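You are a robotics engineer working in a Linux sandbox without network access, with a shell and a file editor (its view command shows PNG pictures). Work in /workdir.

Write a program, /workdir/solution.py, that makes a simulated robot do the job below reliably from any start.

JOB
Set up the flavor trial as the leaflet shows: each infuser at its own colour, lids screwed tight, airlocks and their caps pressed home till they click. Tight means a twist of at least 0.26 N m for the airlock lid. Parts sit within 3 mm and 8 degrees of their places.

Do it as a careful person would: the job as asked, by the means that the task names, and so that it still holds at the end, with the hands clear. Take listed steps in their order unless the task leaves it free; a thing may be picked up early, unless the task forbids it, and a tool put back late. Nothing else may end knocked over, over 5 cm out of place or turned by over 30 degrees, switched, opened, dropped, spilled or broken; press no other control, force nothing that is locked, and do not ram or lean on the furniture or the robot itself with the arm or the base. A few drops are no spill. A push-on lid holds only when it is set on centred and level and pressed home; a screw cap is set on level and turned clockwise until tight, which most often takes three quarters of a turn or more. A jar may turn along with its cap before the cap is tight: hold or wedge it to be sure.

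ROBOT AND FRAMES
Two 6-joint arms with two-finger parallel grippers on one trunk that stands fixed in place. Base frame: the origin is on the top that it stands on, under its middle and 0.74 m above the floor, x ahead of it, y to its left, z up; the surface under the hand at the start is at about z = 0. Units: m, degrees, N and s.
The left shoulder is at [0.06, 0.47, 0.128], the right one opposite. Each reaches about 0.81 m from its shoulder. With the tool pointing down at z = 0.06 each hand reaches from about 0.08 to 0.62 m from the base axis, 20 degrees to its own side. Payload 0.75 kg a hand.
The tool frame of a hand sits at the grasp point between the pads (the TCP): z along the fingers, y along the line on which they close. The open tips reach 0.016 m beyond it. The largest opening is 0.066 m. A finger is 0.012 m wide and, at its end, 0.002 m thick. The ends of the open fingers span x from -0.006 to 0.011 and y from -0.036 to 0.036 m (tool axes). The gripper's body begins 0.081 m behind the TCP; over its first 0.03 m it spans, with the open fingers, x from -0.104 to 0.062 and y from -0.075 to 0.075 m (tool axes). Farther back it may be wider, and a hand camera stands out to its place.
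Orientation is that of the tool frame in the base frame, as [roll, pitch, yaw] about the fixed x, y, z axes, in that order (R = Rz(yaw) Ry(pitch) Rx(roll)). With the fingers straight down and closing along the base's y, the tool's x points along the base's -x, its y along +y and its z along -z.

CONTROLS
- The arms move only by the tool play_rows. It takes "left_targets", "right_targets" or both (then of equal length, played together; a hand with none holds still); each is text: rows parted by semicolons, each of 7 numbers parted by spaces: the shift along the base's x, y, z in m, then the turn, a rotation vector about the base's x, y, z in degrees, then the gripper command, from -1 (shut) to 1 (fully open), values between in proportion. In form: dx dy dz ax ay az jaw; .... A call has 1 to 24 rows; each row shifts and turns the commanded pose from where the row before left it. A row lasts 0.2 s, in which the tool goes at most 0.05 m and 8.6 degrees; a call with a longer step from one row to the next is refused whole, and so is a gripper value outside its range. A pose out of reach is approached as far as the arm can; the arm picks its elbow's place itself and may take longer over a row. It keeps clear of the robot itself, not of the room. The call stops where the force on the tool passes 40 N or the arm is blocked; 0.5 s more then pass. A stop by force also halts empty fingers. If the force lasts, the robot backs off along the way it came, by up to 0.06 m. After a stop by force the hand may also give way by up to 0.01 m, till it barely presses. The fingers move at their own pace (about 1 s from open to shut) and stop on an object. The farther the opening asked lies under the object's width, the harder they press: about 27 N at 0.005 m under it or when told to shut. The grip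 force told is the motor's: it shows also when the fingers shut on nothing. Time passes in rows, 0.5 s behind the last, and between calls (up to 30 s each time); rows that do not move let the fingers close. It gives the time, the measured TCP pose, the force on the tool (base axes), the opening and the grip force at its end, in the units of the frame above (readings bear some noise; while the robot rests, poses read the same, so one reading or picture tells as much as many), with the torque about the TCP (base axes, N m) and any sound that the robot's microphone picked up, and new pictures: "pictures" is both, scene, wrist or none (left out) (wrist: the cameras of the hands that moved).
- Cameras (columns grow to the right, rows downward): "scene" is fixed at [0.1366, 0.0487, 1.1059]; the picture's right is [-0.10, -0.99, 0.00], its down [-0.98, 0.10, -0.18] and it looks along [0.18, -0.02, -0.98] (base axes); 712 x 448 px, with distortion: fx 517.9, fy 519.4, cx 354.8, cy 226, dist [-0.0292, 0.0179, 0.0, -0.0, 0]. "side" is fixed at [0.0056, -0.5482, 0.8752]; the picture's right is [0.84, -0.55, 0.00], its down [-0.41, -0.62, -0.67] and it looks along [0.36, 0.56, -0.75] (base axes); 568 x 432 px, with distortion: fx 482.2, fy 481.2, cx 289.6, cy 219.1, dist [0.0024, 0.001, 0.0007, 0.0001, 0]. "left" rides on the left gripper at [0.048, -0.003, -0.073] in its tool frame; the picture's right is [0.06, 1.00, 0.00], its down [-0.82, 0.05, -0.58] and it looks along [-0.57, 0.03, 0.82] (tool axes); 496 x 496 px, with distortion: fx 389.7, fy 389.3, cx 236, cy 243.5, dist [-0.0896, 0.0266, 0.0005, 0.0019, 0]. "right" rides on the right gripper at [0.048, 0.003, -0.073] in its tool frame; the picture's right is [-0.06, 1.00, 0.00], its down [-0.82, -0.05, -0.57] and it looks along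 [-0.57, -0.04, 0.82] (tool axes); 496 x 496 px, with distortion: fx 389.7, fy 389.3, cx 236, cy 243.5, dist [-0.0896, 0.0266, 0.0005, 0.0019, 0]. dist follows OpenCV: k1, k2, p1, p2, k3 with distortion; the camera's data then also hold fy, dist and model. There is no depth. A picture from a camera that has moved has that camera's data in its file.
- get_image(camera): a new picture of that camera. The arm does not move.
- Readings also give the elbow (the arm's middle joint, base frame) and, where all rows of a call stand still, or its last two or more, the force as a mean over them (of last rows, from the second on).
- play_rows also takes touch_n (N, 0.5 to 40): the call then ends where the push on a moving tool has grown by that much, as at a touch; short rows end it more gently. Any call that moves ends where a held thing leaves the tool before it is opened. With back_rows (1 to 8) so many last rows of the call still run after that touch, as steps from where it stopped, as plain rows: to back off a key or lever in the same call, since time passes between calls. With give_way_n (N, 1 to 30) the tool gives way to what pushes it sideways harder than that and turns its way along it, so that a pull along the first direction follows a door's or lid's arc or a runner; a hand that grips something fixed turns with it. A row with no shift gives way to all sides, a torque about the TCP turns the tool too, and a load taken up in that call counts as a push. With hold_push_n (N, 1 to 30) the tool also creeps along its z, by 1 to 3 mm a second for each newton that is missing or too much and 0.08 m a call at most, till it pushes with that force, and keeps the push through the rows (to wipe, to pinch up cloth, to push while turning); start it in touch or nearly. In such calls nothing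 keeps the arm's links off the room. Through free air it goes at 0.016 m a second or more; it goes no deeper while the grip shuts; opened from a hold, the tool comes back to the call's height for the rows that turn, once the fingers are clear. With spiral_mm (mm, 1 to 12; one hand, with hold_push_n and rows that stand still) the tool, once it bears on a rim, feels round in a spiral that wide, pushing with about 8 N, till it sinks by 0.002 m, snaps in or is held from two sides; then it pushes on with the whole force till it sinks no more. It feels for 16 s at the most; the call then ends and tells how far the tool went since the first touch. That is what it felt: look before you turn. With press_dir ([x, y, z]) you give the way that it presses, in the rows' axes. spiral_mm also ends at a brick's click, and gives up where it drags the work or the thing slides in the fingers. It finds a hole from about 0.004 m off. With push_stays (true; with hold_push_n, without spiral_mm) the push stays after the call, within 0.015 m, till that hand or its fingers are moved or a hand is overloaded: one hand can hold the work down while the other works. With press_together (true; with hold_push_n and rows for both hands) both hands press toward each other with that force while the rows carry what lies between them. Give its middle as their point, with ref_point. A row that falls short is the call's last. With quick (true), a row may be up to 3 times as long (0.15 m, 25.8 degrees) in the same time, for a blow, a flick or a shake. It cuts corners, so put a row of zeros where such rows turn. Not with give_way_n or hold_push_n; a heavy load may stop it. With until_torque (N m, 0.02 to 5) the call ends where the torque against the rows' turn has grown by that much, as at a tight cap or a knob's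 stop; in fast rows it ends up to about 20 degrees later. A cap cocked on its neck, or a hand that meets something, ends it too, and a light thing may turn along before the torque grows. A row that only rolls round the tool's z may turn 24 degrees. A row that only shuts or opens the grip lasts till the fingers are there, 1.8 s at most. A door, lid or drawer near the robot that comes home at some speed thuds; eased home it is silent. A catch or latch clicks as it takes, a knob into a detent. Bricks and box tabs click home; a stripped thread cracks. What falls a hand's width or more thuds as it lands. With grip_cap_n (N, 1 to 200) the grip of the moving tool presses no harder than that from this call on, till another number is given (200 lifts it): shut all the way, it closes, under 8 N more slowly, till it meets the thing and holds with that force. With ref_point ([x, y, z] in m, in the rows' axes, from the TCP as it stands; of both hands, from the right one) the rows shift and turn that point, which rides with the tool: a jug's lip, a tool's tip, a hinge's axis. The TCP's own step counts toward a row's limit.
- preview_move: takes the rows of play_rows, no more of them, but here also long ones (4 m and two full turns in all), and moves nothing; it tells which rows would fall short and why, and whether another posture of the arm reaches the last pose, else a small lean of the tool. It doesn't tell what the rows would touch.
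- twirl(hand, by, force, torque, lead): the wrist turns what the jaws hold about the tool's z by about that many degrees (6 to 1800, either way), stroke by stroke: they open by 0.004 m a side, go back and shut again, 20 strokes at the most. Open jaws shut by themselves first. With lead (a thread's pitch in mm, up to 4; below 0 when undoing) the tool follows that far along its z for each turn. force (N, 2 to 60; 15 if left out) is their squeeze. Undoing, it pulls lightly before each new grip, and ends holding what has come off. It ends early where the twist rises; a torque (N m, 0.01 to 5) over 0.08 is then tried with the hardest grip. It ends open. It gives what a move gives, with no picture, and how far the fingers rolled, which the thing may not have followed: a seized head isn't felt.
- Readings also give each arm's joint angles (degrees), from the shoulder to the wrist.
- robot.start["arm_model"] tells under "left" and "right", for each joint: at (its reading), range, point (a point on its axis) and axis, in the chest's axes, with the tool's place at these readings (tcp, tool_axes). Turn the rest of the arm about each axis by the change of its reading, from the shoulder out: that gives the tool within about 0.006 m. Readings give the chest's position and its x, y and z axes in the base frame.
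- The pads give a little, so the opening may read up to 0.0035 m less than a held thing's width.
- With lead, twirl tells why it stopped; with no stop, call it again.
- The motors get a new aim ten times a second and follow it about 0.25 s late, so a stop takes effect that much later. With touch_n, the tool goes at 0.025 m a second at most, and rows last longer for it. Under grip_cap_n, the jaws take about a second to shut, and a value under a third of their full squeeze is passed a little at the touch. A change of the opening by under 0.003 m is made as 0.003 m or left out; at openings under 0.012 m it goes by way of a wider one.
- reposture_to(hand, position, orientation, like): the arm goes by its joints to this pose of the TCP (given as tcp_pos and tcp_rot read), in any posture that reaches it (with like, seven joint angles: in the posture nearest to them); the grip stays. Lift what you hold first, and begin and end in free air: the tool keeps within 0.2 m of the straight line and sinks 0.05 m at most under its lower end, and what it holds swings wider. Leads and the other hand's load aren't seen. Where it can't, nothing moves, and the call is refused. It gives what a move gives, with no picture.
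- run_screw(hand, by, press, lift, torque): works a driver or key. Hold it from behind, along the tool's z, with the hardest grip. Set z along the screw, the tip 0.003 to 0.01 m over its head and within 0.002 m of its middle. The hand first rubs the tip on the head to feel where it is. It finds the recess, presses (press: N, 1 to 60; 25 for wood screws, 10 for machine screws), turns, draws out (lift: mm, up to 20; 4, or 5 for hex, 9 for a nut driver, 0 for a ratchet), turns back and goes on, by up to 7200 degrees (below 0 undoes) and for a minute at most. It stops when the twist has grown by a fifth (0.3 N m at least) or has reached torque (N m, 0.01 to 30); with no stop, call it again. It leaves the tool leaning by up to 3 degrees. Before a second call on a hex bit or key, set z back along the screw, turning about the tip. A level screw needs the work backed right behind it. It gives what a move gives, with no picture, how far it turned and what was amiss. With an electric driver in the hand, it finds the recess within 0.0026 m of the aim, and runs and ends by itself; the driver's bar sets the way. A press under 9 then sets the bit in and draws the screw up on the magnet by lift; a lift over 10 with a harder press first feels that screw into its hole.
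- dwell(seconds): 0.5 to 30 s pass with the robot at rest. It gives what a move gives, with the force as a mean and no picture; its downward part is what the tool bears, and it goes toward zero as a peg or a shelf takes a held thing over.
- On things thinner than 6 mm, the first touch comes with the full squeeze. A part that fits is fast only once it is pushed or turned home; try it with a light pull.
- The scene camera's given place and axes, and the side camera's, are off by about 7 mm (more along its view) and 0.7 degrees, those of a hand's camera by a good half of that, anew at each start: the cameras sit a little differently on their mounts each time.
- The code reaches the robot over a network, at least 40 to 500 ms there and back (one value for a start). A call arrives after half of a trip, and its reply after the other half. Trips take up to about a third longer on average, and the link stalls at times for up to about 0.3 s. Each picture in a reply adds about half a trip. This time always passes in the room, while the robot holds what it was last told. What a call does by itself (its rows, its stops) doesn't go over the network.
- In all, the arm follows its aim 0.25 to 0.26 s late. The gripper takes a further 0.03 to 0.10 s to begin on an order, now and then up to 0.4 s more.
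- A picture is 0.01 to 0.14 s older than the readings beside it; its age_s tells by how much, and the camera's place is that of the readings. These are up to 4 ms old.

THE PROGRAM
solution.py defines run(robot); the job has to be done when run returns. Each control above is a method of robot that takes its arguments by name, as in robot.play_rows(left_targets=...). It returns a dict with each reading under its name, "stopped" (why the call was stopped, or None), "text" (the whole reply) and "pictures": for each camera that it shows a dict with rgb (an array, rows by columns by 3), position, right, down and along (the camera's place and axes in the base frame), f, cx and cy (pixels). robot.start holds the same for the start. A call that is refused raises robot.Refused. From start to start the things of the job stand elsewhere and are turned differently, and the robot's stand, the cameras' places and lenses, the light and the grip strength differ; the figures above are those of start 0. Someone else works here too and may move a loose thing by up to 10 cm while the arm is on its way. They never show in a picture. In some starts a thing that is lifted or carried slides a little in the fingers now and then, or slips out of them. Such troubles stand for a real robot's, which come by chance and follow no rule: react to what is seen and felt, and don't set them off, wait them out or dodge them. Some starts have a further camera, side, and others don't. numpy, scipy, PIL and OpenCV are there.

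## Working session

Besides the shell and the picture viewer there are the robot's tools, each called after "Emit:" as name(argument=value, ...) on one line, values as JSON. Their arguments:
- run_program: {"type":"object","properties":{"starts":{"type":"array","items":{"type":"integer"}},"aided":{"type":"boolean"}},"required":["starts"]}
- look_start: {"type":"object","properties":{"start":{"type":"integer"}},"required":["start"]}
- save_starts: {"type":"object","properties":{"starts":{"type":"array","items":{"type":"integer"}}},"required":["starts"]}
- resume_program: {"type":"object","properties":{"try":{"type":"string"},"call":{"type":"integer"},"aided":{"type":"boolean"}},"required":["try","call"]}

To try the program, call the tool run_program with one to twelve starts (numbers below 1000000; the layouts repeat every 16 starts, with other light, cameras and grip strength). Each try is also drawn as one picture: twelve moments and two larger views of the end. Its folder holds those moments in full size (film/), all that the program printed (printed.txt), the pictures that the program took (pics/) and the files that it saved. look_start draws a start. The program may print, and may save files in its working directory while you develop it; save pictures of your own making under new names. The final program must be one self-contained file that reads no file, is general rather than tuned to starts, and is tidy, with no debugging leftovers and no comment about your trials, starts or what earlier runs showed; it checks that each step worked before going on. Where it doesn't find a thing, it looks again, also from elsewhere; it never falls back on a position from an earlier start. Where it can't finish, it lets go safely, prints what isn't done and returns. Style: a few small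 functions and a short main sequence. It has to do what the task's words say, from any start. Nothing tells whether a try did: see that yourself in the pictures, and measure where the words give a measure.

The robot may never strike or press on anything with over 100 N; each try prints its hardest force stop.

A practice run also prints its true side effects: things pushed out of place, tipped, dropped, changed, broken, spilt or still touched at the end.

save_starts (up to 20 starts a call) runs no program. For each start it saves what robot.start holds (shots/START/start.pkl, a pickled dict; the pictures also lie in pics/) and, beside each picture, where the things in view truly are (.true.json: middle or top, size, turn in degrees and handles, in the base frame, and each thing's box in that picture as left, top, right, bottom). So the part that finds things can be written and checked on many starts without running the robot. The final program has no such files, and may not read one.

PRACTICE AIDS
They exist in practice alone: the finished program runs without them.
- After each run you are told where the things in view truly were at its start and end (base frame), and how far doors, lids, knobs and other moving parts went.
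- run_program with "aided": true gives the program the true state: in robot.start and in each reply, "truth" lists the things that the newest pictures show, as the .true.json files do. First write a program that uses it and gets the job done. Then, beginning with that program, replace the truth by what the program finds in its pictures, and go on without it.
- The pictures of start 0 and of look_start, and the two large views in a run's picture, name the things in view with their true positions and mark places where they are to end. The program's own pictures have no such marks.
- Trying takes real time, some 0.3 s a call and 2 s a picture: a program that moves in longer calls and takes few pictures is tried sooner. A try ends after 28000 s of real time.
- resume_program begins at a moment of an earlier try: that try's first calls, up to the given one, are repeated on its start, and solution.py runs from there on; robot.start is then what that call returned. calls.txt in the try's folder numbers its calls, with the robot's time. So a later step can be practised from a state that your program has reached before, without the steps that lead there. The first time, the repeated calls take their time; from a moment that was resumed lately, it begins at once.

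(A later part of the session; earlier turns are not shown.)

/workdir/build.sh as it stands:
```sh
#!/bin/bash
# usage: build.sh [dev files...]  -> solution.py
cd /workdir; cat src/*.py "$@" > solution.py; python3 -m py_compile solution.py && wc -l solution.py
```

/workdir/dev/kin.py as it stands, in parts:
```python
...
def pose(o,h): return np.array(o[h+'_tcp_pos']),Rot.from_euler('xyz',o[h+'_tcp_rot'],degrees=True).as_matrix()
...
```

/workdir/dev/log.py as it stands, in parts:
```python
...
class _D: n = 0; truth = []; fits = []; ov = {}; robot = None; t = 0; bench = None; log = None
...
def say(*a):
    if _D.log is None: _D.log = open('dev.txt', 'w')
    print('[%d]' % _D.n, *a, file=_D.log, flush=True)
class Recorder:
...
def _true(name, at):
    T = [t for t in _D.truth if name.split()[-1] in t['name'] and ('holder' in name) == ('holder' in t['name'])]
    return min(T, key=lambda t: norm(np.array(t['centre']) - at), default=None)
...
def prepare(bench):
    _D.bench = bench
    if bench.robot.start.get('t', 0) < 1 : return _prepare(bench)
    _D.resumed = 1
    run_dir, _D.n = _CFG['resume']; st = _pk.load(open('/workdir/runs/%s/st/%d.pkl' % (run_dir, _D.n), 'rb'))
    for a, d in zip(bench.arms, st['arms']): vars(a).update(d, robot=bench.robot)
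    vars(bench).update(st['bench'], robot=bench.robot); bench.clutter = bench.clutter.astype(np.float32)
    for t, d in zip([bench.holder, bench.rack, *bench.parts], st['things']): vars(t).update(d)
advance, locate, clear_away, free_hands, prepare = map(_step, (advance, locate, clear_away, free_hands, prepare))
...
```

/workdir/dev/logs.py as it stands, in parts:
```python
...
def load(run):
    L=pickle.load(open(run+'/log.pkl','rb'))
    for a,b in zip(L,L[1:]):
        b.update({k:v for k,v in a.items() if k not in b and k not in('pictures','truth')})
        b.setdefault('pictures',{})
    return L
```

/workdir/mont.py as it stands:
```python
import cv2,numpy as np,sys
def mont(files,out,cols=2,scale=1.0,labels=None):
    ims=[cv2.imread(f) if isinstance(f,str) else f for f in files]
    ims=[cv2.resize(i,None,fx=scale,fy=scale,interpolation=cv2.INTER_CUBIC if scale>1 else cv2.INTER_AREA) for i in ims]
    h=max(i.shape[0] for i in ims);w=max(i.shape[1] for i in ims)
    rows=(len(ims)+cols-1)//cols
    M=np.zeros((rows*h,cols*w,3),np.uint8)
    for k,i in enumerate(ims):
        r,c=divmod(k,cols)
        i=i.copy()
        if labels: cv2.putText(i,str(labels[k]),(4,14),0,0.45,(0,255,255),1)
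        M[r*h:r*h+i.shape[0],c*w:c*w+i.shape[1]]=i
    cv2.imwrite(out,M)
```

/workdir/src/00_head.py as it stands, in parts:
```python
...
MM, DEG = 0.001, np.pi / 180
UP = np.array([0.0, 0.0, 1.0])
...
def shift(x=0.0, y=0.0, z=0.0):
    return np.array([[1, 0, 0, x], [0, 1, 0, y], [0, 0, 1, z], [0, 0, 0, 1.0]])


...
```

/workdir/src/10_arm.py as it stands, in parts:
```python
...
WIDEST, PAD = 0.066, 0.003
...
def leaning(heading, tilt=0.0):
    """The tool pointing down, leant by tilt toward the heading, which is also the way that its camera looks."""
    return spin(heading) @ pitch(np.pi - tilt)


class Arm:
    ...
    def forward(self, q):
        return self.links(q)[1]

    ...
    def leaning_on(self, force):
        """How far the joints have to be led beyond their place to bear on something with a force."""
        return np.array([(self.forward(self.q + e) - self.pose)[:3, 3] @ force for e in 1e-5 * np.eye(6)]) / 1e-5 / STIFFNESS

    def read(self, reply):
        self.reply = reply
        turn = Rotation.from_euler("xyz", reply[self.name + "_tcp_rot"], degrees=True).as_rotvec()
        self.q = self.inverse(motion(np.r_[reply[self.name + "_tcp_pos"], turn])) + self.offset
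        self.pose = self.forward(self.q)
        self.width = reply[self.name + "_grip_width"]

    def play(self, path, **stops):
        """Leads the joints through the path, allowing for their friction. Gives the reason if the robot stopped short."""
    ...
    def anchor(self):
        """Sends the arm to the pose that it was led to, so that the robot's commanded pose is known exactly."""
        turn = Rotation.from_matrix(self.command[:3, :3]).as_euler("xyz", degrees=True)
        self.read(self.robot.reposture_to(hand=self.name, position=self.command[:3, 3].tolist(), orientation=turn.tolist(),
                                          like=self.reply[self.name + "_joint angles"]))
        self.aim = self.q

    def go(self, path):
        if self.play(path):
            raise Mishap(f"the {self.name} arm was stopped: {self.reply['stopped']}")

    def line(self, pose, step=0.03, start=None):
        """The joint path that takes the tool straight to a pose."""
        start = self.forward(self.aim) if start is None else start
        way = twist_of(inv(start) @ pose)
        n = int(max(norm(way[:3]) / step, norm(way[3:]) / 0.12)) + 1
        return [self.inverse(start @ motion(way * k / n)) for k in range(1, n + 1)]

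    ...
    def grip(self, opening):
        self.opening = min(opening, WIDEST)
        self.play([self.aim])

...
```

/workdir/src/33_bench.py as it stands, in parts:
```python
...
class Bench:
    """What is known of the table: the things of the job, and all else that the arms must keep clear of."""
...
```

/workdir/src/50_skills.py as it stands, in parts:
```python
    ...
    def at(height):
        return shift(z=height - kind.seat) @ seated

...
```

```bash
cd /workdir && sed -n '/^542 /,/^549 /p' runs/037_start35/calls.log | cut -c1-200; echo; sed -n '/^390 /,/^397 /p' runs/037_start36/calls.log | cut -c1-200; for s in 43 39; do echo "#### $s"; n=$(grep -n "did not stay" runs/037_start$s/dev.txt | head -1 | cut -d: -f1); sed -n "$((n-11)),$((n))p" runs/037_start$s/dev.txt | cut -c1-230; done; cat > mo.py <<'EOF'
import sys,glob,cv2,pickle
from mont import mont
# mo.py RUN start:n,start:n [cols] [scale] [raw]
ims=[];ns=sys.argv[2].split(',')
for x in ns:
    s,n=x.split(':'); d=glob.glob(f'runs/{sys.argv[1]}_start{s}')[0]
    if len(sys.argv)>5: im=cv2.imdecode(pickle.load(open(f'{d}/ov/{int(n):04d}.pic','rb'))['rgb'],1)[...,::-1]; ims.append((im[::-1,::-1] if im.shape[0]==im.shape[1] else im).copy())
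    else: ims.append(cv2.imread(f'{d}/ov/{int(n):04d}.jpg'))
mont(ims,'v/a.png',cols=int(sys.argv[3]) if len(sys.argv)>3 else 3,scale=float(sys.argv[4]) if len(sys.argv)>4 else 1,labels=ns)
EOF
python3 mo.py 037 35:531,35:549,36:379,36:397 4 0.75
```

```text
542 l twist<screw_down [274.8  85.  115.1] F [-2.2  6.3  7.6] w 54.6 inf[273, 85, 82]/0/-118 jar[273, 84, 55]/0/-97
543 l let_go<screw_down [274.6  85.2 115.7] F [-0.1  3.7 -4.7] w 54.6 inf[273, 85, 83]/0/-118 jar[273, 84, 56]/0/-97
544 l grip<let_go [274.6  86.2 115.6] F [-1.3  2.8 -1.7] w 65.4 inf[272, 82, 84]/3/-121 jar[273, 83, 57]/3/-100
545 l let_go<screw_down [274.4  85.4 170.9] F [ 1.3  0.  -4.2] w 65.6 inf[288, 109, 94]/38/-119 jar[279, 94, 73]/38/-93
546 l travel<stand_over [274.9  84.2 173. ] F [ 0.3 -2.  -2.5] w 65.6 jar[291, 120, 60]/87/-41
547 l travel<stand_over [275.3  84.2 172.2] F [ 0.6 -1.6 -0.6] w 65.6 jar[291, 120, 60]/87/-41
548 l travel<stand_over [276.9  85.7 154.5] F [-0.1 -1.   2.9] w 65.6 jar[291, 120, 60]/87/-41
550 l free_hands<persist [277.6  84.9 153.1] F [-4.8  8.6 -3. ] w 65.6 jar[291, 120, 60]/87/-41
551 l free_hands<persist [278.   84.3 177.9] F [-1.8  1.1 -3.6] w 65.6 jar[291, 120, 60]/87/-41
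552 l park<overview [353.7 563.6 338.3] F [8.2 1.  6.8] w 65.6
553 l park<overview [241.3 652.7 331.1] F [5.2 2.7 6. ] w 65.6
554 l anchor<park [238.9 652.3 331.3] F [4.4 2.2 2.4] w 65.6
556 r travel<glance [ 285.3 -310.6  194.5] F [ 2.  -0.5  3.5] w 65.8
557 r travel<glance [ 283.4 -312.   182. ] F [5.  3.7 2.2] w 65.8
559 r free_hands<persist [ 284.8 -310.8  183.1] F [-4.6 -2.7 -2.6] w 65.8
560 r free_hands<persist [ 286.  -310.1  214. ] F [ 0.   0.4 -4. ] w 65.8 jar[335, -304, 27]/89/170
561 r park<overview [ 246.5 -654.1  329.7] F [ 0.9 -0.2 -4.5] w 65.8
562 r anchor<park [ 245.8 -653.5  334.5] F [-1.6  0.1 -3.4] w 65.8
564 r travel<glance [ 286.5 -291.4  191.3] F [ 1.5 -1.4  2.5] w 65.8
565 r travel<glance [ 287.9 -291.3  181.4] F [1.6 2.9 3.2] w 65.8 jar[335, -304, 27]/89/170
567 r free_hands<persist [ 287.4 -291.8  180.8] F [-1.5 -0.8 -0.1] w 65.8 jar[335, -304, 27]/89/170
568 r free_hands<persist [ 288.1 -291.6  211.4] F [ 0.5  0.6 -3.6] w 65.8 jar[335, -304, 27]/89/170
569 r park<overview [ 262.  -637.4  333.4] F [ 1.  -0.6 -3.5] w 65.8
570 r park<overview [ 248.8 -651.   334.5] F [ 0.3  0.1 -3.7] w 65.8
571 r anchor<park [ 248.1 -652.2  335.7] F [ 0.2  2.2 -6. ] w 65.8
573 r travel<glance [  60.9 -465.   196. ] F [ 2.2 -0.4  3.9] w 65.8
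574 r travel<glance [  61.1 -465.   192.1] F [1.2 0.3 4.4] w 65.8
576 r free_hands<persist [  57.2 -466.1  201.3] F [-3.   0.2 -5.8] w 65.8
577 r free_hands<persist [  55.  -468.9  239.4] F [-2.4 -0.4 -5.6] w 65.8
578 r park<overview [  53.4 -470.3  281.8] F [-1.9 -1.5 -6.4] w 65.8
579 r park<overview [  56.  -474.   282.9] F [ 0.4  1.3 -4.1] w 65.8
580 r park<overview [  63.7 -474.3  282.9] F [ 0.   1.6 -1.8] w 65.8
581 r anchor<park [ 269.8 -635.3  326.2] F [-3.2  4.3 -5.4] w 65.8
583 l travel<glance [310.1 236.3 196.8] F [1.1 1.1 2.9] w 65.6
584 l travel<glance [309.3 238.5 181.7] F [ 6.4 -6.2  1.5] w 65.6
586 l free_hands<persist [309.2 239.  181.2] F [ 6.7 -6.   1.8] w 65.6
587 l free_hands<persist [307.6 240.7 210.6] F [ 0.2  0.  -4.2] w 65.6
588 l park<overview [271.5 627.6 328.2] F [6.3 3.6 4.5] w 65.6
589 l park<overview [241.4 651.  331.5] F [4.1 1.9 1.1] w 65.6
590 l anchor<park [239.  652.3 331.9] F [5.  1.6 4.1] w 65.6
592 l travel<glance [283.7 232.4 194.4] F [ 0.6 -0.1  2.3] w 65.6
593 l travel<glance [283.4 232.6 193.8] F [1.4 0.4 2.8] w 65.6
594 l travel<glance [283.7 233.7 182.1] F [0.5 0.4 3.2] w 65.6
596 l free_hands<persist [284.4 234.1 181.4] F [-2.5  4.2 -1.2] w 65.6
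597 l free_hands<persist [284.3 234.8 211.2] F [ 1.1  0.4 -3.5] w 65.6
598 l park<overview [280.2 615.9 331.7] F [6.9 2.7 4. ] w 65.6
599 l park<overview [238.2 652.9 334.6] F [4.8 4.6 4.9] w 65.6
600 l anchor<park [238.1 652.8 334.6] F [4.2 2.6 3.9] w 65.6
602 r travel<glance [ 250.7 -361.3  198.7] F [5.5 1.7 3.4] w 65.8
603 r travel<glance [ 250.2 -360.4  180.6] F [0.3 0.  2.6] w 65.8
605 r free_hands<persist [ 249.7 -360.3  179. ] F [0.4 0.2 3.3] w 65.8
606 r free_hands<persist [ 249.7 -360.3  209.6] F [ 0.6  1.3 -3.5] w 65.8
607 r park<overview [ 246.5 -657.   330.3] F [-2.7  4.  -5.5] w 65.8
608 r anchor<park [ 247.2 -657.9  330. ] F [-3.9  2.8 -3.9] w 65.8
610 r travel<glance [  66.2 -463.7  202.7] F [ 1.7 -0.4  3.8] w 65.8
611 r travel<glance [  66.6 -464.6  192.2] F [ 1.5 -1.3  4.3] w 65.8
613 r park<run [  57.4 -464.6  301.3] F [-1.5 -0.4 -7.1] w 65.8
614 r anchor<park [ -92.1 -266.3  322.2] F [ 3.6 -3.9 -4.8] w 65.8

390 l twist<screw_down [359.6  72.1 114.1] F [ 4.2 -5.9 12.3] w 54.6 inf[361, 76, 83]/0/-65 jar[362, 76, 56]/0/55 hol[360, 53, 17]/0/-85
391 l let_go<screw_down [358.9  71.6 115.8] F [-4.1  5.6 -5.2] w 54.6 inf[360, 75, 84]/1/-65 jar[361, 76, 57]/1/55 hol[360, 53, 17]/0/-85
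392 l grip<let_go [359.3  71.7 116.1] F [ 0.6  1.2 -3.2] w 65.5 inf[360, 72, 85]/4/-66 jar[361, 74, 58]/4/54 hol[360, 53, 17]/0/-85
393 l let_go<screw_down [358.2  71.1 170.3] F [ 0.2  1.3 -3.5] w 65.7 jar[375, 102, 64]/62/41 hol[360, 53, 17]/0/-85
394 l travel<stand_over [358.   69.6 170. ] F [ 6.4 -9.8  3. ] w 65.7 jar[379, 112, 60]/90/-48 hol[360, 53, 17]/0/-85
395 l travel<stand_over [358.9  70.3 169.3] F [ 3.8 -6.   0.8] w 65.7 jar[379, 112, 60]/90/-48 hol[360, 53, 17]/0/-85
396 l travel<stand_over [360.9  74.1 153. ] F [ 6.6 -8.   3.9] w 65.7 jar[379, 112, 60]/90/-48 hol[360, 53, 17]/0/-85
398 l free_hands<persist [360.3  76.3 150.6] F [ 2.  -2.1 -0.3] w 65.7 jar[379, 112, 60]/90/-48 hol[360, 53, 17]/0/-85
399 l free_hands<persist [360.6  78.7 178.1] F [-5.8  5.4 -4.4] w 65.7 jar[379, 112, 60]/90/-48 hol[360, 53, 17]/0/-85
400 l park<overview [354. 585. 343.] F [9.2 2.3 7.1] w 65.7
401 l park<overview [245.  652.8 335.2] F [5.5 4.8 6.4] w 65.7
402 l anchor<park [244.8 652.7 334.8] F [5.6 4.  5.5] w 65.7
404 l travel<glance [307.8 221.  296.6] F [-6.1  6.6 -6.1] w 65.7
405 l travel<glance [194.9 122.4 283.8] F [-2.7 10.  -5.9] w 65.7 cap[219, 128, 6]/0/114
406 l travel<glance [194.8 123.8 270.7] F [  2.5 -10.3   4. ] w 65.7 cap[219, 128, 6]/0/114
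408 l travel<glance [153.6 369.6 290.7] F [ 1.3 -3.2  5.1] w 65.7
409 l travel<glance [156.  368.  272.2] F [ 0.3 -2.2  3.7] w 65.7
411 l travel<glance [480.6 132.5 181.2] F [-14.9  12.6  -6.7] w 65.7
412 l travel<glance [483.8 124.7 180.5] F [ 3.3 -2.3  3.2] w 65.7
414 l free_hands<persist [484.2 124.3 180.1] F [-14.7  13.1  -6.6] w 65.7
415 l free_hands<persist [479.4 128.2 205.1] F [-9.3  7.7 -2.7] w 65.7
416 l park<overview [264.1 643.8 333.9] F [5.7 4.1 5.4] w 65.7
417 l park<overview [243.4 650.7 330.4] F [5.1 4.2 5.8] w 65.7
418 l anchor<park [243.1 650.7 330.2] F [4.4 3.8 5. ] w 65.7
420 l travel<glance [304.7 219.8 296.7] F [-5.4  6.6 -5.6] w 65.7
421 l travel<glance [195.5 120.2 284.4] F [-3.3  8.8 -5.8] w 65.7 cap[219, 128, 6]/0/114
422 l travel<glance [195.8 124.9 271.4] F [  2.8 -10.6   5.2] w 65.7 cap[219, 128, 6]/0/114
424 l travel<glance [153.2 369.8 287.9] F [ 1.  -4.7  5. ] w 65.7
425 l travel<glance [157.7 367.6 272. ] F [-1.  -2.1  4.2] w 65.7
427 l park<travel [250.2 657.5 327.5] F [-3.4 -4.8 -5.9] w 65.7
428 l anchor<park [250.2 657.8 327.7] F [-2.1 -4.6 -3.9] w 65.7
429 r travel<glance [ 498.9 -172.5  191. ] F [-11.7  -8.3  -4.8] w 65.9
430 r travel<glance [ 509.  -182.2  177.9] F [-10.7  -5.7  -2.2] w 65.9
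432 r free_hands<persist [ 510.4 -184.6  177.6] F [-11.9  -7.2  -3.6] w 65.9
433 r free_hands<persist [ 507.7 -190.4  201.6] F [-4.2 -1.7 -1.5] w 65.9
434 r park<overview [ 254.3 -642.2  334.1] F [ 5.6 -3.6  6.3] w 65.9
435 r park<overview [ 235.  -645.9  331.5] F [ 4.9 -3.6  4.9] w 65.9
436 r anchor<park [ 234.4 -645.9  331. ] F [ 4.8 -2.2  6.3] w 65.9
438 l travel<glance [305.7 223.2 296.4] F [-5.8  5.9 -6.4] w 65.7
439 l travel<glance [196.3 123.8 285.1] F [-2.2  6.5 -5. ] w 65.7 cap[219, 128, 6]/0/114
440 l travel<glance [196.3 124.5 270.6] F [ 4.6 -9.8  4.9] w 65.7 cap[219, 128, 6]/0/114
442 l travel<glance [154.6 371.7 288.4] F [ 0.4 -4.   4.4] w 65.7
443 l travel<glance [155.8 366.8 272.6] F [2.8 1.4 4.2] w 65.7
445 l park<travel [252.9 654.2 327.9] F [-3.8 -5.  -6.1] w 65.7
446 l anchor<park [253.5 655.1 327.9] F [-4.5 -5.3 -7. ] w 65.7
447 r travel<glance [ 465.  -134.6  185.1] F [-14.4 -12.   -5.1] w 65.9
448 r travel<glance [ 475.6 -132.9  183.3] F [-13.3 -10.9  -6.6] w 65.9
450 r free_hands<persist [ 477.5 -134.8  185. ] F [-14.9 -10.7  -6.7] w 65.9
451 r free_hands<persist [ 472.3 -142.4  208.9] F [ 0.7  0.9 -3.6] w 65.9
452 r park<overview [ 253.5 -638.9  331.7] F [ 5.2 -3.4  6.2] w 65.9
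453 r park<overview [ 233.5 -643.6  329.2] F [ 4.8 -4.   5.6] w 65.9
454 r anchor<park [ 232.1 -644.1  329. ] F [ 1.8 -0.1  1. ] w 65.9
456 l travel<glance [292.4 205.  294.4] F [-5.6  5.7 -5.2] w 65.7
457 l travel<glance [193.9 123.2 284.5] F [-1.9  6.9 -4.5] w 65.7 cap[219, 128, 6]/0/114
458 l travel<glance [194.9 123.7 272.1] F [ 2.8 -9.8  5.4] w 65.7 cap[219, 128, 6]/0/114
460 l travel<glance [154.1 371.1 290.7] F [-0.1 -3.9  4.4] w 65.7
461 l travel<glance [156.9 367.1 271.2] F [-0.5 -1.3  4.7] w 65.7
463 l park<travel [250.9 657.1 326.8] F [-4.4 -4.5 -6.3] w 65.7
464 l anchor<park [251.3 657.6 326.9] F [-4.1 -5.  -5.9] w 65.7
465 r travel<glance [ 477.3 -142.8  188.5] F [-14.5 -10.6  -6.3] w 65.9
466 r travel<glance [ 484.8 -146.4  181. ] F [1.  0.7 3.4] w 65.9
468 r free_hands<persist [ 486.4 -149.4  178.5] F [-6.5 -3.8 -2.8] w 65.9
469 r free_hands<persist [ 485.3 -155.8  207.2] F [-8.  -5.4 -3.4] w 65.9
470 r park<overview [ 253.3 -641.7  334.3] F [ 5.8 -3.1  6.9] w 65.9
471 r park<overview [ 233.9 -647.3  331.1] F [ 5.1 -4.4  6.4] w 65.9
472 r anchor<park [ 233.8 -647.1  330.7] F [ 3.7 -2.5  4.4] w 65.9
474 l travel<glance [308.4 222.  297.5] F [-5.5  5.4 -5.7] w 65.7
475 l travel<glance [196.2 122.6 286.8] F [-3.9  8.7 -5.8] w 65.7 cap[219, 128, 6]/0/114
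476 l travel<glance [196.5 124.8 270.9] F [ 4.2 -9.7  4.4] w 65.7 cap[219, 128, 6]/0/114
478 l travel<glance [153.3 369.9 288.6] F [ 0.3 -3.7  4.4] w 65.7
479 l travel<glance [157.4 367.2 270.9] F [0.2 0.4 4. ] w 65.7
481 l travel<glance [479.3 132.9 183.9] F [-15.9  12.4  -7. ] w 65.7
482 l travel<glance [484.3 124.6 180.2] F [ 0.9 -0.3  1.5] w 65.7
484 l free_hands<persist [485.9 123.3 180.6] F [ 4.4 -2.6  2.9] w 65.7
485 l free_hands<persist [480.1 127.7 205.4] F [-0.5  0.8 -2. ] w 65.7
486 l park<overview [265.1 645.4 333.6] F [7.4 4.6 6.1] w 65.7
487 l park<overview [245.8 650.8 330.4] F [5.2 4.1 6.4] w 65.7
488 l anchor<park [245.3 651.2 329.7] F [5.5 3.7 6.1] w 65.7
490 l travel<glance [306.3 223.2 294.9] F [-6.   6.8 -6.3] w 65.7
491 l travel<glance [198.3 123.6 283.8] F [-3.1  8.9 -6.1] w 65.7 cap[219, 128, 6]/0/114
492 l travel<glance [196.1 123.4 270.9] F [ 4.7 -9.8  5. ] w 65.7 cap[219, 128, 6]/0/114
494 l travel<glance [153.4 368.  290.7] F [ 0.7 -4.7  4.5] w 65.7
495 l travel<glance [155.  369.1 273.1] F [ 1.6 -3.9  5. ] w 65.7
497 l park<travel [248.5 656.8 326. ] F [-4.6 -4.5 -6.4] w 65.7
498 l anchor<park [249.2 657.7 326.2] F [-5.  -3.8 -6.3] w 65.7
499 r travel<glance [ 496.  -170.4  190.9] F [-15.8 -10.   -6.1] w 65.9
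500 r travel<glance [ 499.3 -167.6  177.5] F [-8.6 -5.2 -1.7] w 65.9
502 r free_hands<persist [ 499.7 -167.4  177.3] F [-11.3  -7.3  -3.8] w 65.9
503 r free_hands<persist [ 497.4 -169.4  195.5] F [4.5 2.2 0.6] w 65.9
504 r park<overview [ 255.5 -639.8  334.3] F [ 6.3 -3.1  6.3] w 65.9
505 r park<overview [ 235.5 -645.   329.9] F [ 5.3 -3.8  5.8] w 65.9
506 r anchor<park [ 234.1 -645.5  329.6] F [ 1.1  0.7 -1.2] w 65.9
508 l travel<glance [309.2 221.9 298. ] F [-6.  6. -7.] w 65.7
509 l travel<glance [197.4 123.3 285. ] F [-3.1  8.4 -6.2] w 65.7 cap[219, 128, 6]/0/114
510 l travel<glance [195.6 124.2 272.5] F [  4.2 -10.4   6.4] w 65.7 cap[219, 128, 6]/0/114
512 l travel<glance [152.5 370.8 289.3] F [ 0.4 -5.1  5.6] w 65.7
513 l travel<glance [157.  367.7 271.9] F [1.3 1.1 4.1] w 65.7
515 l park<travel [250.  658.3 327.2] F [-3.8 -4.9 -5.8] w 65.7
516 l anchor<park [250.2 658.5 327.4] F [-4.4 -4.8 -6.7] w 65.7
517 r travel<glance [ 496.9 -169.9  186.1] F [-14.4 -10.   -4.9] w 65.9
518 r travel<glance [ 504.6 -172.5  182. ] F [0.8 0.4 3. ] w 65.9
520 r park<run [ 255.1 -642.8  338.4] F [ 4.9 -4.1  5.5] w 65.9
521 r park<run [ 235.9 -647.7  334.7] F [ 4.9 -3.9  6.2] w 65.9
522 r anchor<park [ 235.7 -647.6  334.4] F [ 2.4 -2.8  2.6] w 65.9
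#### 43
[414] === advance lid t 716
[414] pick_up lid right slot 2 tilt 0 head -40 open 66 cost 1.2 turn 320 at [ 286. -294.   11.]
[420]   fit examine lid 0.69/1.00 moved [-5.7 -0.5  0.7] tilt 0.1
[423] reach_in -> [ 0.8 -0.7  0.8] F [ 1.4 -0.6  2.9] Mz 0.05 w 65.9 g 0
[424]   fit examine lid 0.59/0.96 moved [-0.3 -0.1 -0.4] tilt 0.2
[425] pick_up -> lid right slot 2 tilt 0 head -40 open 66 cost 0.2 turn 320 at [ 280.1 -294.6   11.3] F [2.1 1.6 4.9] Mz 0.04 w 55.4 g 33 grasp off [2.2 0.  7.4]
[428]   fit see_held lid 0.55/0.91 moved [-0.1 -0.1  0.1] tilt 0.2
[428]   fit see_place holder 0.72/0.15 moved [-1.4 -2.8 -0.8] tilt 0.0 | err [ 6.  -1.  -0.8] tilt 0
[428]   fit see_place infuser 0.72/0.71 moved [-1.  -0.3 -0.2] tilt 0.5 | err [ 5.6 -1.6 -1. ] tilt 0
[435] lower -> True s(-1.3,-0.1,2.6) s(0.2,0.4,-0.9) 106(-0.4,0.5,-0.7|4) 103(-0.5,0.3,-0.1|5) 100(-0.5,0.4,-0.4|5) 96(-0.4,0.5,3.0|10)
[439]   fit check_seat lid 0.09/1.00 moved [-3.8 -6.1  0.6] tilt 3.7
[439] !!! MISHAP the lid did not stay in its place
#### 39
[292]   fit examine lid 0.74/1.00 moved [-0.1 -0.2  0.4] tilt 0.1 | err [-4.9 -0.3  2.2] tilt 0
[292] pick_up lid right slot 1 tilt 12 head 40 open 66 cost 2.1 turn 60 at [ 342. -246.   11.]
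[295]   fit examine lid 0.68/1.00 moved [-6.6  1.5  0.7] tilt 0.1 | err [-4.6 -4.5  0.7] tilt 0
[300] reach_in -> [1.7 0.3 1.5] F [-0.2 -0.1  2.6] Mz 0.06 w 66.0 g 0
[301]   fit examine lid 0.60/0.97 moved [-0.2  0.3 -0.4] tilt 0.3 | err [-4.8 -4.2  0.3] tilt 0
[302] pick_up -> lid right slot 1 tilt 12 head 40 open 66 cost 0.7 turn 40 at [ 335.2 -244.2   11.3] F [-1.8 -2.6  3.2] Mz -0.10 w 55.4 g 29 grasp off [1.5 0.  7.5]
[305]   fit see_held lid 0.61/0.88 moved [-0.1  0.1  0.1] tilt 0.5 | err [-2.6 -2.   2.6] tilt 0
[305]   fit see_place holder 0.72/0.10 moved [ 0.  -1.1  0.8] tilt 0.0 | err [-1.8 -2.5  0.8] tilt 0
[305]   fit see_place infuser 0.72/0.80 moved [ 0.  -0.4  1. ] tilt 0.5 | err [-0.5 -2.7  1. ] tilt 0
[314] lower -> True s(0.0,0.3,-3.6) s(0.1,0.9,-0.7) s(-0.8,0.7,2.4) s(0.4,-0.4,-0.7) 106(0.2,0.1,0.3|2) 103(-0.4,-0.2,0.7|4) 100(0.5,0.2,1.4|7) 96(0.5,0.1,3.7|9)
[318]   fit check_seat lid 0.14/1.00 moved [-1.2  2.1 -4.7] tilt 0.8
[318] !!! MISHAP the lid did not stay in its place
```

View /workdir/v/a.png

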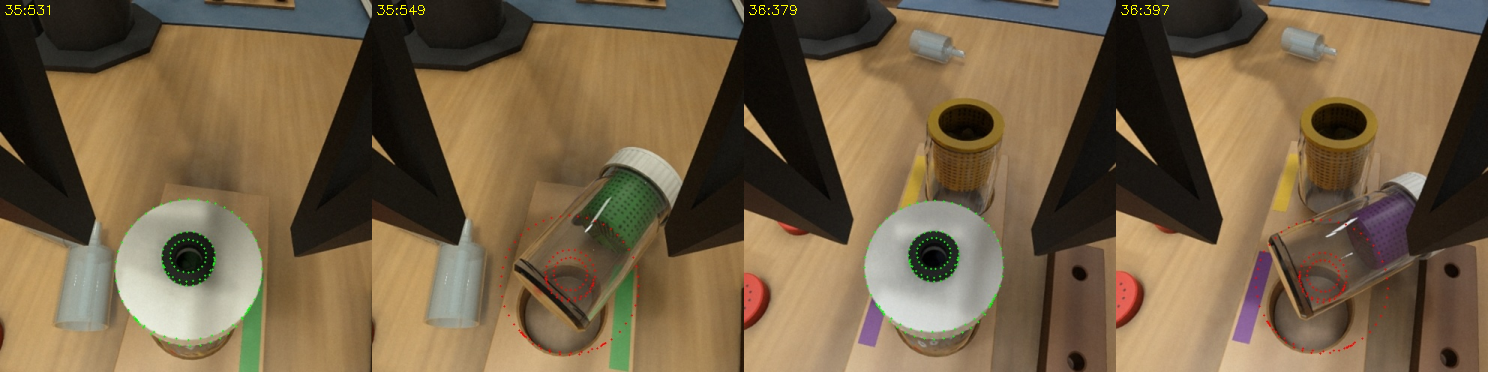

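```bash
cd /workdir && cat > cl.sh <<'EOF'
#!/bin/bash
# cl.sh RUN START from to
awk -v a=$3 -v b=$4 '$1>=a && $1<=b' runs/$1_start$2/calls.log | cut -c1-${5:-175}
EOF
chmod +x cl.sh; cat > dl.sh <<'EOF'
#!/bin/bash
awk -v a=$3 -v b=$4 '{n=substr($1,2)+0} n>=a && n<=b' runs/$1_start$2/dev.txt | cut -c1-${5:-200}
EOF
chmod +x dl.sh; ./cl.sh 037 43 434 438; echo; ./cl.sh 037 39 313 317; echo; grep -n "MISHAP" runs/037_start34/dev.txt | head -2; n=$(grep "did not stay" runs/037_start34/dev.txt | head -1 | tr -d '[' | cut -d']' -f1); ./dl.sh 037 34 $((n-16)) $n;  ./cl.sh 037 34 $((n-8)) $((n+3))
```

```text
434 r lower<put_in [284.1 -83.2 119.2] F [1.6 2.  5.3] w 55.4 inf[282, -81, 83]/1/-35 jar[283, -82, 56]/1/-112
435 r lower<put_in [284.2 -83.1 119.1] F [2.3 1.7 9.6] w 55.4 inf[282, -81, 83]/1/-35 jar[283, -82, 56]/1/-112
436 r let_go<put_in [284.2 -83.1 119.2] F [ 0.8  0.1 -1.3] w 55.4 inf[282, -81, 83]/1/-35 jar[283, -82, 56]/1/-112
437 r grip<let_go [283.8 -82.3 119.1] F [ 4.1  6.8 -0.2] w 65.9 inf[285, -79, 84]/3/-33 jar[285, -80, 57]/3/-110
438 r let_go<put_in [283.6 -81.7 172.1] F [ 0.6  0.5 -4.3] w 65.9 jar[262, -116, 62]/88/-47

313 r lower<put_in [334.7  36.9 125.4] F [ 6.5 10.   7.2] w 55.4 lid[340, 31, 113]/6/47 inf[338, 30, 83]/0/10 jar[338, 29, 55]/0/-156
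314 r lower<put_in [334.7  36.8 124.3] F [6.1 9.1 8.8] w 55.4 lid[340, 31, 112]/6/47 inf[338, 30, 83]/0/10 jar[338, 29, 56]/0/-156
315 r let_go<put_in [335.   36.9 124.5] F [ 6.9 12.7  1.6] w 55.4 lid[340, 31, 112]/6/47 inf[339, 30, 83]/0/10 jar[338, 29, 56]/0/-156
316 r grip<let_go [334.8  36.2 124.7] F [ 2.1  4.1 -1.9] w 66.0 inf[340, 29, 83]/0/9 jar[339, 30, 56]/0/-155 hol[335, 6, 17]/0/-90
317 r let_go<put_in [323.7  29.4 178.7] F [ 1.1  0.9 -3.5] w 66.0 inf[340, 29, 83]/0/9 jar[339, 30, 56]/0/-155 hol[335, 6, 17]/0/-90

332:[799] !!! MISHAP the airlock bell did not stay in its place
336:[806] !!! MISHAP the right arm was stopped: stopped in row 24 (right hand): the arm was blocked (upper arm on something outside); the commanded pose is now the measured one
[783]   fit see_held bell 0.60/0.60 moved [ 0.4  0.2 -0.4] tilt 0.9 | err [ 3.2  0.9 -0.9] tilt 1
[783]   fit see_place holder 0.64/0.27 moved [ 0.1  0.8 -0.3] tilt 0.0 | err [ 3.1  1.  -0.3] tilt 0
[783]   fit see_place body 0.46/0.94 moved [-0.8 -0.3  0.7] tilt 0.4 | err [2.6 0.4 0.4] tilt 0
[795] lower -> True s(-1.8,-0.9,-0.1) s(0.5,0.7,2.0) s(-0.9,-0.3,1.7) s(2.2,-1.1,-0.5) 175(-0.0,-0.7,-3.0|5) 170(-0.3,0.6,-1.8|4) 166(-0.0,1.0,-1.4|4) 161(-0.0,1.6,-1.0|4) 157(-0.1,1.4,-1.0|5) 152(-0.
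[799]   fit check_seat bell 0.18/1.00 moved [ 9.6  9.7 -0. ] tilt 5.3
[799] !!! MISHAP the airlock bell did not stay in its place
[799] === free_hands
791 r lower<put_in [332.7 -81.1 208.4] F [ 8.9 10.6  4. ] w 19.9 bel[332, -82, 185]/0/-154 bod[332, -83, 136]/0/-60 inf[331, -83, 82]/0/105
792 r lower<put_in [332.7 -80.5 204.3] F [ 9.3 11.3  4.3] w 19.9 bel[332, -82, 180]/0/-154 bod[332, -83, 136]/0/-60 inf[331, -83, 82]/0/105
793 r lower<put_in [332.6 -80.6 199.8] F [ 9.1 11.7  4.6] w 19.9 bel[332, -82, 176]/1/-154 bod[332, -83, 136]/0/-60 inf[331, -83, 82]/0/105
794 r lower<put_in [332.5 -80.5 193.7] F [ 9.6 12.   4.5] w 19.9 bel[332, -82, 170]/1/-154 bod[332, -83, 136]/0/-60 inf[331, -83, 82]/0/105
795 r lower<put_in [332.3 -80.9 189.8] F [10.1 12.4  3.1] w 19.9 bel[332, -82, 166]/1/-154 bod[332, -83, 136]/0/-60 inf[331, -83, 82]/0/105
796 r let_go<put_in [332.2 -79.5 188.6] F [1.7 1.4 1.8] w 19.9 bel[331, -81, 165]/1/-154 bod[331, -83, 136]/0/-60 inf[331, -82, 83]/0/105
797 r grip<let_go [332.3 -79.4 189.1] F [1.  0.5 1.3] w 23.7 bel[332, -81, 154]/1/-156 bod[331, -82, 136]/1/-60 inf[331, -82, 83]/1/105
798 r let_go<put_in [333.2 -77.6 244. ] F [ -9.4 -13.   -8.4] w 23.7 bel[333, -78, 209]/0/-156 bod[332, -80, 191]/0/-60 inf[332, -79, 137]/0/105
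800 r free_hands<persist [333.3 -77.1 244.1] F [ -7.5 -10.3  -7.3] w 23.7 bel[333, -78, 209]/0/-156 bod[332, -79, 191]/0/-60 inf[332, -79, 138]/0/105
801 r free_hands<persist [333.9 -76.2 272.4] F [-10.1 -14.9 -10.5] w 23.9 bel[333, -76, 237]/0/-156 bod[332, -78, 220]/0/-60 inf[332, -77, 166]/0/105
802 r park<overview [ 301.  -623.3  338.4] F [ 5.6 -3.2  2.9] w 23.9 bel[299, -624, 304]/2/121 bod[297, -624, 286]/2/-143 inf[299, -625, 232]/2/21
```

```bash
cd /workdir && ls runs/037_start43/st | tr '\n' ' '; cat > dev/x3.py <<'EOF'

def run(robot):
    robot = Recorder(robot); bench = Bench(robot); prepare(bench); _D.bench = None
    arm = bench.arms[1]; arm.read(robot.start); arm.opening = 0; arm.held = None
    arm.command = arm.forward(arm.q - arm.offset); arm.slack[:] = 0; arm.aim = arm.q
    home = arm.pose.copy(); rng = np.random.default_rng(1); at = home[:3, 3].copy()
    def jar():
        t = _true('infuser', at - [0, 0, .04]); return np.array(t['centre']) * 1000, t['tilt'], _true('holder', at)['centre']
    def state(): c, t, h = jar(); return '%s/%s y%.1f F%s' % (c, t, (c - c0) @ arm.pose[:3, 1], np.array(arm.reply['right_ft_force']))
    def stuck(): return jar()[1] >= 2
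    def free():
        z0 = arm.pose[2, 3]
        for k in range(1, 7):
            if not stuck(): return True
            arm.go(arm.line(shift(z=z0 - .003 * k - arm.forward(arm.aim)[2, 3]) @ arm.forward(arm.aim), .003)); say('     down', 3 * k, 'z %.1f' % (arm.pose[2, 3] * 1000), state())
        return not stuck()
    c0 = np.array([283., -82, 83]); arm.grip(WIDEST); say('first open', state()); free(); arm.anchor()
    c0 = jar()[0]; say('c0', c0)
    for k in range(60):
        F = [200, 20, 12][k % 3]; z = [.119, .114, .107][k // 3 % 3]; off = rng.uniform(-.002, .002, 2); head = -40 * DEG + rng.uniform(-.5, .5)
        p = shift(at[0] + off[0], at[1] + off[1], z) @ leaning(head) @ shift(-PAD)
        arm.aim = arm.q; arm.go(arm.line(p, .004)); arm.opening = 0; arm.play([arm.aim], grip_cap_n=F); w = arm.width; g = arm.reply['right_gripper_force']
        d = (-1) ** k * 25 * DEG
        arm.go([np.r_[(arm.aim + arm.leaning_on(5 * -UP))[:5], r] for r in np.linspace(arm.aim[5], arm.aim[5] + d, 5)[1:]])
        w2 = arm.width; arm.play([arm.q]); arm.grip(WIDEST)
        say('trial', k, 'F', F, 'z %.1f' % (arm.pose[2, 3] * 1000), 'w %.1f %.1f g %.0f' % (w * 1000, w2 * 1000, g), state(), 'STUCK' if stuck() else '')
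        if not free(): say('not freed'); break
EOF
echo '{"resume":["037_start43",414],"mishaps":3}' > dev/cfg.json; ./build.sh dev/log.py dev/x3.py; sed -n 433,438p runs/037_start43/calls.txt | cut -c1-160
```

```text
123.pkl 173.pkl 200.pkl 231.pkl 264.pkl 292.pkl 334.pkl 362.pkl 414.pkl 441.pkl 457.pkl 472.pkl 488.pkl 504.pkl 520.pkl 536.pkl 1444 solution.py
433 751.5 s play_rows
434 752.6 s play_rows
435 753.7 s play_rows
436 754.6 s play_rows
437 755.7 s play_rows
438 756.8 s play_rows
```

Emit:
resume_program(try="037_start43", call=436, aided=true)

```text
start 43: the program ran to its end; ended at 1211 s after 305 calls; force stops 0; side effects: none; picture: runs/038_start43/film.png
truly, at the start (base frame, m): jar holder middle [0.28, -0.01, 0.017], turned -90.0 degrees; trial jar middle [0.189, -0.09, 0.048], turned -112.0 degrees; ginger infuser middle [0.523, 0.257, 0.024], turned -47.0 degrees; airlock bell middle [0.178, -0.182, 0.019], turned -142.0 degrees; trial jar middle [0.37, 0.31, 0.048], turned -4.0 degrees; berry infuser middle [0.139, 0.33, 0.024], turned 22.0 degrees; airlock bell middle [0.355, -0.137, 0.019], turned 59.0 degrees; trial jar middle [0.385, 0.194, 0.048], turned -32.0 degrees; mint infuser middle [0.294, 0.24, 0.024], turned -154.0 degrees; airlock bell middle [0.469, -0.085, 0.019], turned -45.0 degrees; stick thermometer middle [0.405, -0.1, 0.067], turned -90.0 degrees; airlock lid middle [0.075, -0.164, 0.011], turned 87.0 degrees; airlock body middle [0.362, 0.031, 0.018], turned 162.0 degrees; airlock cap middle [0.136, 0.121, 0.006], turned -71.0 degrees; airlock lid middle [0.17, -0.262, 0.011], turned 118.0 degrees; airlock body middle [0.464, 0.109, 0.018], turned -151.0 degrees
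truly, at the end (base frame, m): jar holder middle [0.279, -0.011, 0.017], turned -90.0 degrees; trial jar middle [0.283, -0.083, 0.056], turned -58.0 degrees; ginger infuser middle [0.283, 0.107, 0.083], turned -41.0 degrees; airlock bell middle [0.178, -0.182, 0.019], turned -142.0 degrees; trial jar middle [0.283, 0.107, 0.056], turned -6.0 degrees; berry infuser middle [0.283, 0.012, 0.082], turned 28.0 degrees; airlock bell middle [0.355, -0.137, 0.019], turned 59.0 degrees; trial jar middle [0.283, 0.012, 0.056], turned -121.0 degrees; mint infuser middle [0.283, -0.083, 0.083], turned 19.0 degrees; airlock bell middle [0.469, -0.085, 0.019], turned -45.0 degrees; stick thermometer middle [0.406, -0.099, 0.067], turned -91.0 degrees; airlock lid middle [0.075, -0.164, 0.011], turned 87.0 degrees; airlock body middle [0.088, 0.215, 0.018], turned 122.0 degrees; airlock cap middle [0.136, 0.121, 0.006], turned -71.0 degrees; airlock lid middle [0.283, 0.012, 0.103], turned -38.0 degrees; airlock body middle [0.464, 0.109, 0.018], turned -151.0 degrees
```

```bash
cd /workdir && cut -c1-130 runs/038*/dev.txt | head -120
```

```text
[415] first open [285. -79.  84.]/3 y3.6 F[ 3.1  5.7 -0.7]
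[416]      down 3 z 115.2 [284. -82.  83.]/0 y0.6 F[3.2 4.  2.1]
[417] c0 [284. -82.  83.]
[422] trial 0 F 200 z 115.2 w 55.4 55.4 g 33 [284. -82.  83.]/0 y0.0 F[-2.8 -2.3  2.4] 
[427] trial 1 F 20 z 114.2 w 54.7 54.7 g 18 [283. -82.  83.]/0 y-0.3 F[ 0.7 -0.5  0.2] 
[432] trial 2 F 12 z 115.4 w 56.2 56.2 g 10 [283. -82.  83.]/0 y-0.9 F[-1.5 -2.   0. ] 
[437] trial 3 F 200 z 113.1 w 55.4 55.4 g 33 [283. -82.  83.]/0 y-0.2 F[-0.8 -2.3 -3.2] 
[442] trial 4 F 20 z 111.5 w 55.1 55.1 g 20 [283. -82.  83.]/0 y-1.0 F[1.8 3.6 0.7] 
[447] trial 5 F 12 z 109.8 w 54.7 54.7 g 10 [283. -83.  83.]/0 y-1.3 F[-2.9 -4.2 -0.4] 
[452] trial 6 F 200 z 101.1 w 53.3 53.3 g 33 [281. -84.  83.]/0 y-3.6 F[-2.2 -3.3 -1. ] 
[457] trial 7 F 20 z 102.3 w 54.4 54.4 g 15 [282. -83.  83.]/0 y-0.6 F[2.4 4.7 1. ] 
[462] trial 8 F 12 z 99.7 w 54.0 53.6 g 10 [283. -82.  83.]/0 y-0.9 F[-3.4 -4.8 -0.2] 
[467] trial 9 F 200 z 114.7 w 55.1 54.7 g 33 [282. -82.  83.]/0 y0.4 F[0.2 1.1 1.1] 
[472] trial 10 F 20 z 114.7 w 55.8 55.8 g 17 [282. -82.  83.]/0 y-1.7 F[0.4 0.7 1. ] 
[477] trial 11 F 12 z 115.4 w 55.1 54.7 g 10 [282. -82.  83.]/0 y0.3 F[0.7 1.1 0.6] 
[482] trial 12 F 200 z 106.4 w 54.4 54.4 g 33 [281. -82.  83.]/0 y-2.8 F[1.2 0.8 0.5] 
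[487] trial 13 F 20 z 111.6 w 54.7 54.4 g 17 [282. -82.  83.]/0 y0.2 F[ 2.3  3.7 -1. ] 
[492] trial 14 F 12 z 111.0 w 54.7 54.7 g 10 [282. -83.  83.]/0 y-2.1 F[-2.4 -2.8 -0.8] 
[497] trial 15 F 200 z 105.7 w 55.1 55.1 g 33 [281. -83.  83.]/0 y-1.1 F[-2.3 -5.1 -2. ] 
[502] trial 16 F 20 z 104.5 w 55.4 55.4 g 17 [281. -83.  83.]/0 y-3.0 F[-2.9 -4.  -1.4] 
[507] trial 17 F 12 z 96.8 w 55.4 51.8 g 10 [281. -84.  83.]/0 y-1.9 F[-0.4 -1.4 -0.2] 
[512] trial 18 F 200 z 113.1 w 55.1 55.1 g 33 [281. -84.  83.]/0 y-3.5 F[0.7 0.8 0. ] 
[517] trial 19 F 20 z 114.6 w 55.4 55.4 g 17 [282. -84.  83.]/0 y-2.5 F[0.4 0.6 0.1] 
[522] trial 20 F 12 z 110.3 w 55.8 55.8 g 10 [282. -84.  83.]/0 y-2.8 F[-0.9 -1.2 -0.7] 
[527] trial 21 F 200 z 110.2 w 54.4 54.4 g 33 [282. -84.  83.]/0 y-2.7 F[ 0.6 -0.5  0.3] 
[532] trial 22 F 20 z 109.3 w 54.7 54.7 g 19 [281. -84.  83.]/0 y-3.6 F[-3.  -4.4 -1.9] 
[537] trial 23 F 12 z 107.4 w 55.8 55.8 g 10 [282. -84.  83.]/0 y-2.5 F[1.4 0.8 0.3] 
[542] trial 24 F 200 z 101.7 w 54.0 54.0 g 33 [279. -85.  84.]/2 y-5.8 F[-2.3 -4.6 -2.1] STUCK
[543]      down 3 z 94.4 [282. -83.  83.]/0 y-2.2 F[0.8 0.6 2.4]
[548] trial 25 F 20 z 106.1 w 55.4 55.4 g 19 [283. -83.  83.]/0 y-0.8 F[1.5 1.2 0.9] 
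[553] trial 26 F 12 z 103.7 w 55.4 55.4 g 10 [282. -83.  83.]/0 y-2.2 F[0.9 2.  0.5] 
[558] trial 27 F 200 z 118.0 w 54.7 54.7 g 32 [282. -83.  83.]/0 y-1.9 F[-1.1 -1.6  0.3] 
[563] trial 28 F 20 z 117.9 w 55.4 55.4 g 19 [282. -82.  83.]/0 y-1.4 F[ 0.2  0.8 -0.3] 
[568] trial 29 F 12 z 117.4 w 54.7 54.7 g 10 [282. -83.  83.]/0 y-1.8 F[-2.8 -4.5 -1.3] 
[573] trial 30 F 200 z 113.3 w 55.1 55.1 g 33 [282. -82.  83.]/0 y-1.9 F[ 3.2  4.3 -0.9] 
[578] trial 31 F 20 z 113.0 w 55.4 55.4 g 19 [282. -83.  83.]/0 y-1.6 F[-2.5 -4.8 -0.8] 
[583] trial 32 F 12 z 115.7 w 55.1 54.7 g 10 [282. -83.  83.]/0 y-2.2 F[-0.6 -0.3 -1.5] 
[588] trial 33 F 200 z 103.7 w 54.7 54.7 g 33 [283. -83.  83.]/0 y-1.3 F[ 0.2 -0.3 -0.5] 
[593] trial 34 F 20 z 105.2 w 54.4 54.4 g 17 [282. -83.  83.]/0 y-2.1 F[-2.  -0.9 -2.5] 
[598] trial 35 F 12 z 101.7 w 54.4 54.0 g 10 [282. -83.  83.]/0 y-1.9 F[1.1 0.8 1.1] 
[603] trial 36 F 200 z 114.3 w 54.7 54.7 g 33 [282. -83.  83.]/0 y-2.2 F[1.8 2.3 2.9] 
[608] trial 37 F 20 z 115.2 w 54.7 54.7 g 17 [282. -83.  83.]/0 y-1.0 F[1.  0.5 0. ] 
[613] trial 38 F 12 z 115.4 w 54.7 54.7 g 9 [282. -83.  83.]/0 y-2.2 F[-0.9 -1.6 -0.9] 
[618] trial 39 F 200 z 112.8 w 55.1 55.1 g 33 [282. -83.  83.]/0 y-1.6 F[0.4 1.3 1. ] 
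[623] trial 40 F 20 z 112.5 w 54.7 54.7 g 19 [282. -83.  83.]/0 y-2.2 F[-0.7  0.7  0.3] 
[628] trial 41 F 12 z 108.8 w 54.7 54.7 g 10 [282. -83.  83.]/0 y-1.7 F[1.2 1.9 0.8] 
[633] trial 42 F 200 z 103.7 w 53.6 53.6 g 33 [284. -83.  84.]/2 y-0.3 F[-3.  -3.1 -1.1] STUCK
[634]      down 3 z 101.0 [282. -83.  83.]/0 y-2.2 F[ 0.1 -1.6  2. ]
[639] trial 43 F 20 z 106.8 w 55.4 55.4 g 17 [282. -84.  83.]/0 y-2.3 F[-1.7 -3.8 -1.4] 
[644] trial 44 F 12 z 100.4 w 54.4 52.6 g 10 [282. -83.  83.]/0 y-2.2 F[ 1.   1.7 -0.3] 
[649] trial 45 F 200 z 114.4 w 54.7 54.7 g 33 [282. -83.  83.]/0 y-0.7 F[0.8 0.8 0.6] 
[654] trial 46 F 20 z 112.5 w 55.8 55.8 g 18 [282. -83.  83.]/0 y-2.0 F[ 0.7 -0.9  0.9] 
[659] trial 47 F 12 z 113.3 w 56.2 56.2 g 10 [282. -83.  83.]/0 y-2.0 F[ 0.1 -0.7  1.1] 
[664] trial 48 F 200 z 111.9 w 54.4 54.4 g 33 [282. -83.  83.]/0 y-2.2 F[ 0.6 -0.7  1. ] 
[669] trial 49 F 20 z 112.8 w 55.8 55.8 g 19 [282. -83.  83.]/0 y-2.0 F[-1.8 -5.6 -1.4] 
[674] trial 50 F 12 z 109.2 w 55.1 54.7 g 10 [282. -83.  83.]/0 y-2.2 F[-2.9 -5.9 -0.3] 
[679] trial 51 F 200 z 101.9 w 53.6 53.6 g 33 [283. -83.  83.]/0 y-1.0 F[1.3 1.1 0.1] 
[684] trial 52 F 20 z 99.6 w 53.3 53.3 g 18 [282. -83.  83.]/0 y-2.1 F[1.  0.9 0.1] 
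[689] trial 53 F 12 z 100.1 w 54.4 53.6 g 10 [282. -83.  83.]/0 y-0.6 F[ 0.1 -2.   0.4] 
[694] trial 54 F 200 z 113.4 w 55.4 55.4 g 33 [282. -83.  83.]/0 y-2.2 F[-2.9 -3.9 -0.9] 
[699] trial 55 F 20 z 113.0 w 55.4 55.4 g 17 [283. -82.  83.]/0 y0.2 F[0.4 1.5 1.5] 
[704] trial 56 F 12 z 115.0 w 54.7 54.7 g 10 [282. -83.  83.]/0 y-2.2 F[-2.7 -4.4 -2.1] 
[709] trial 57 F 200 z 106.8 w 54.4 54.4 g 33 [283. -83.  83.]/0 y-1.3 F[1.9 1.1 0.8] 
[714] trial 58 F 20 z 107.5 w 55.4 55.4 g 17 [282. -82.  83.]/0 y-2.0 F[-3.2 -4.4 -1.2] 
[719] trial 59 F 12 z 107.0 w 54.7 54.7 g 10 [283. -83.  83.]/0 y-1.3 F[1.4 1.8 0.2] 
```

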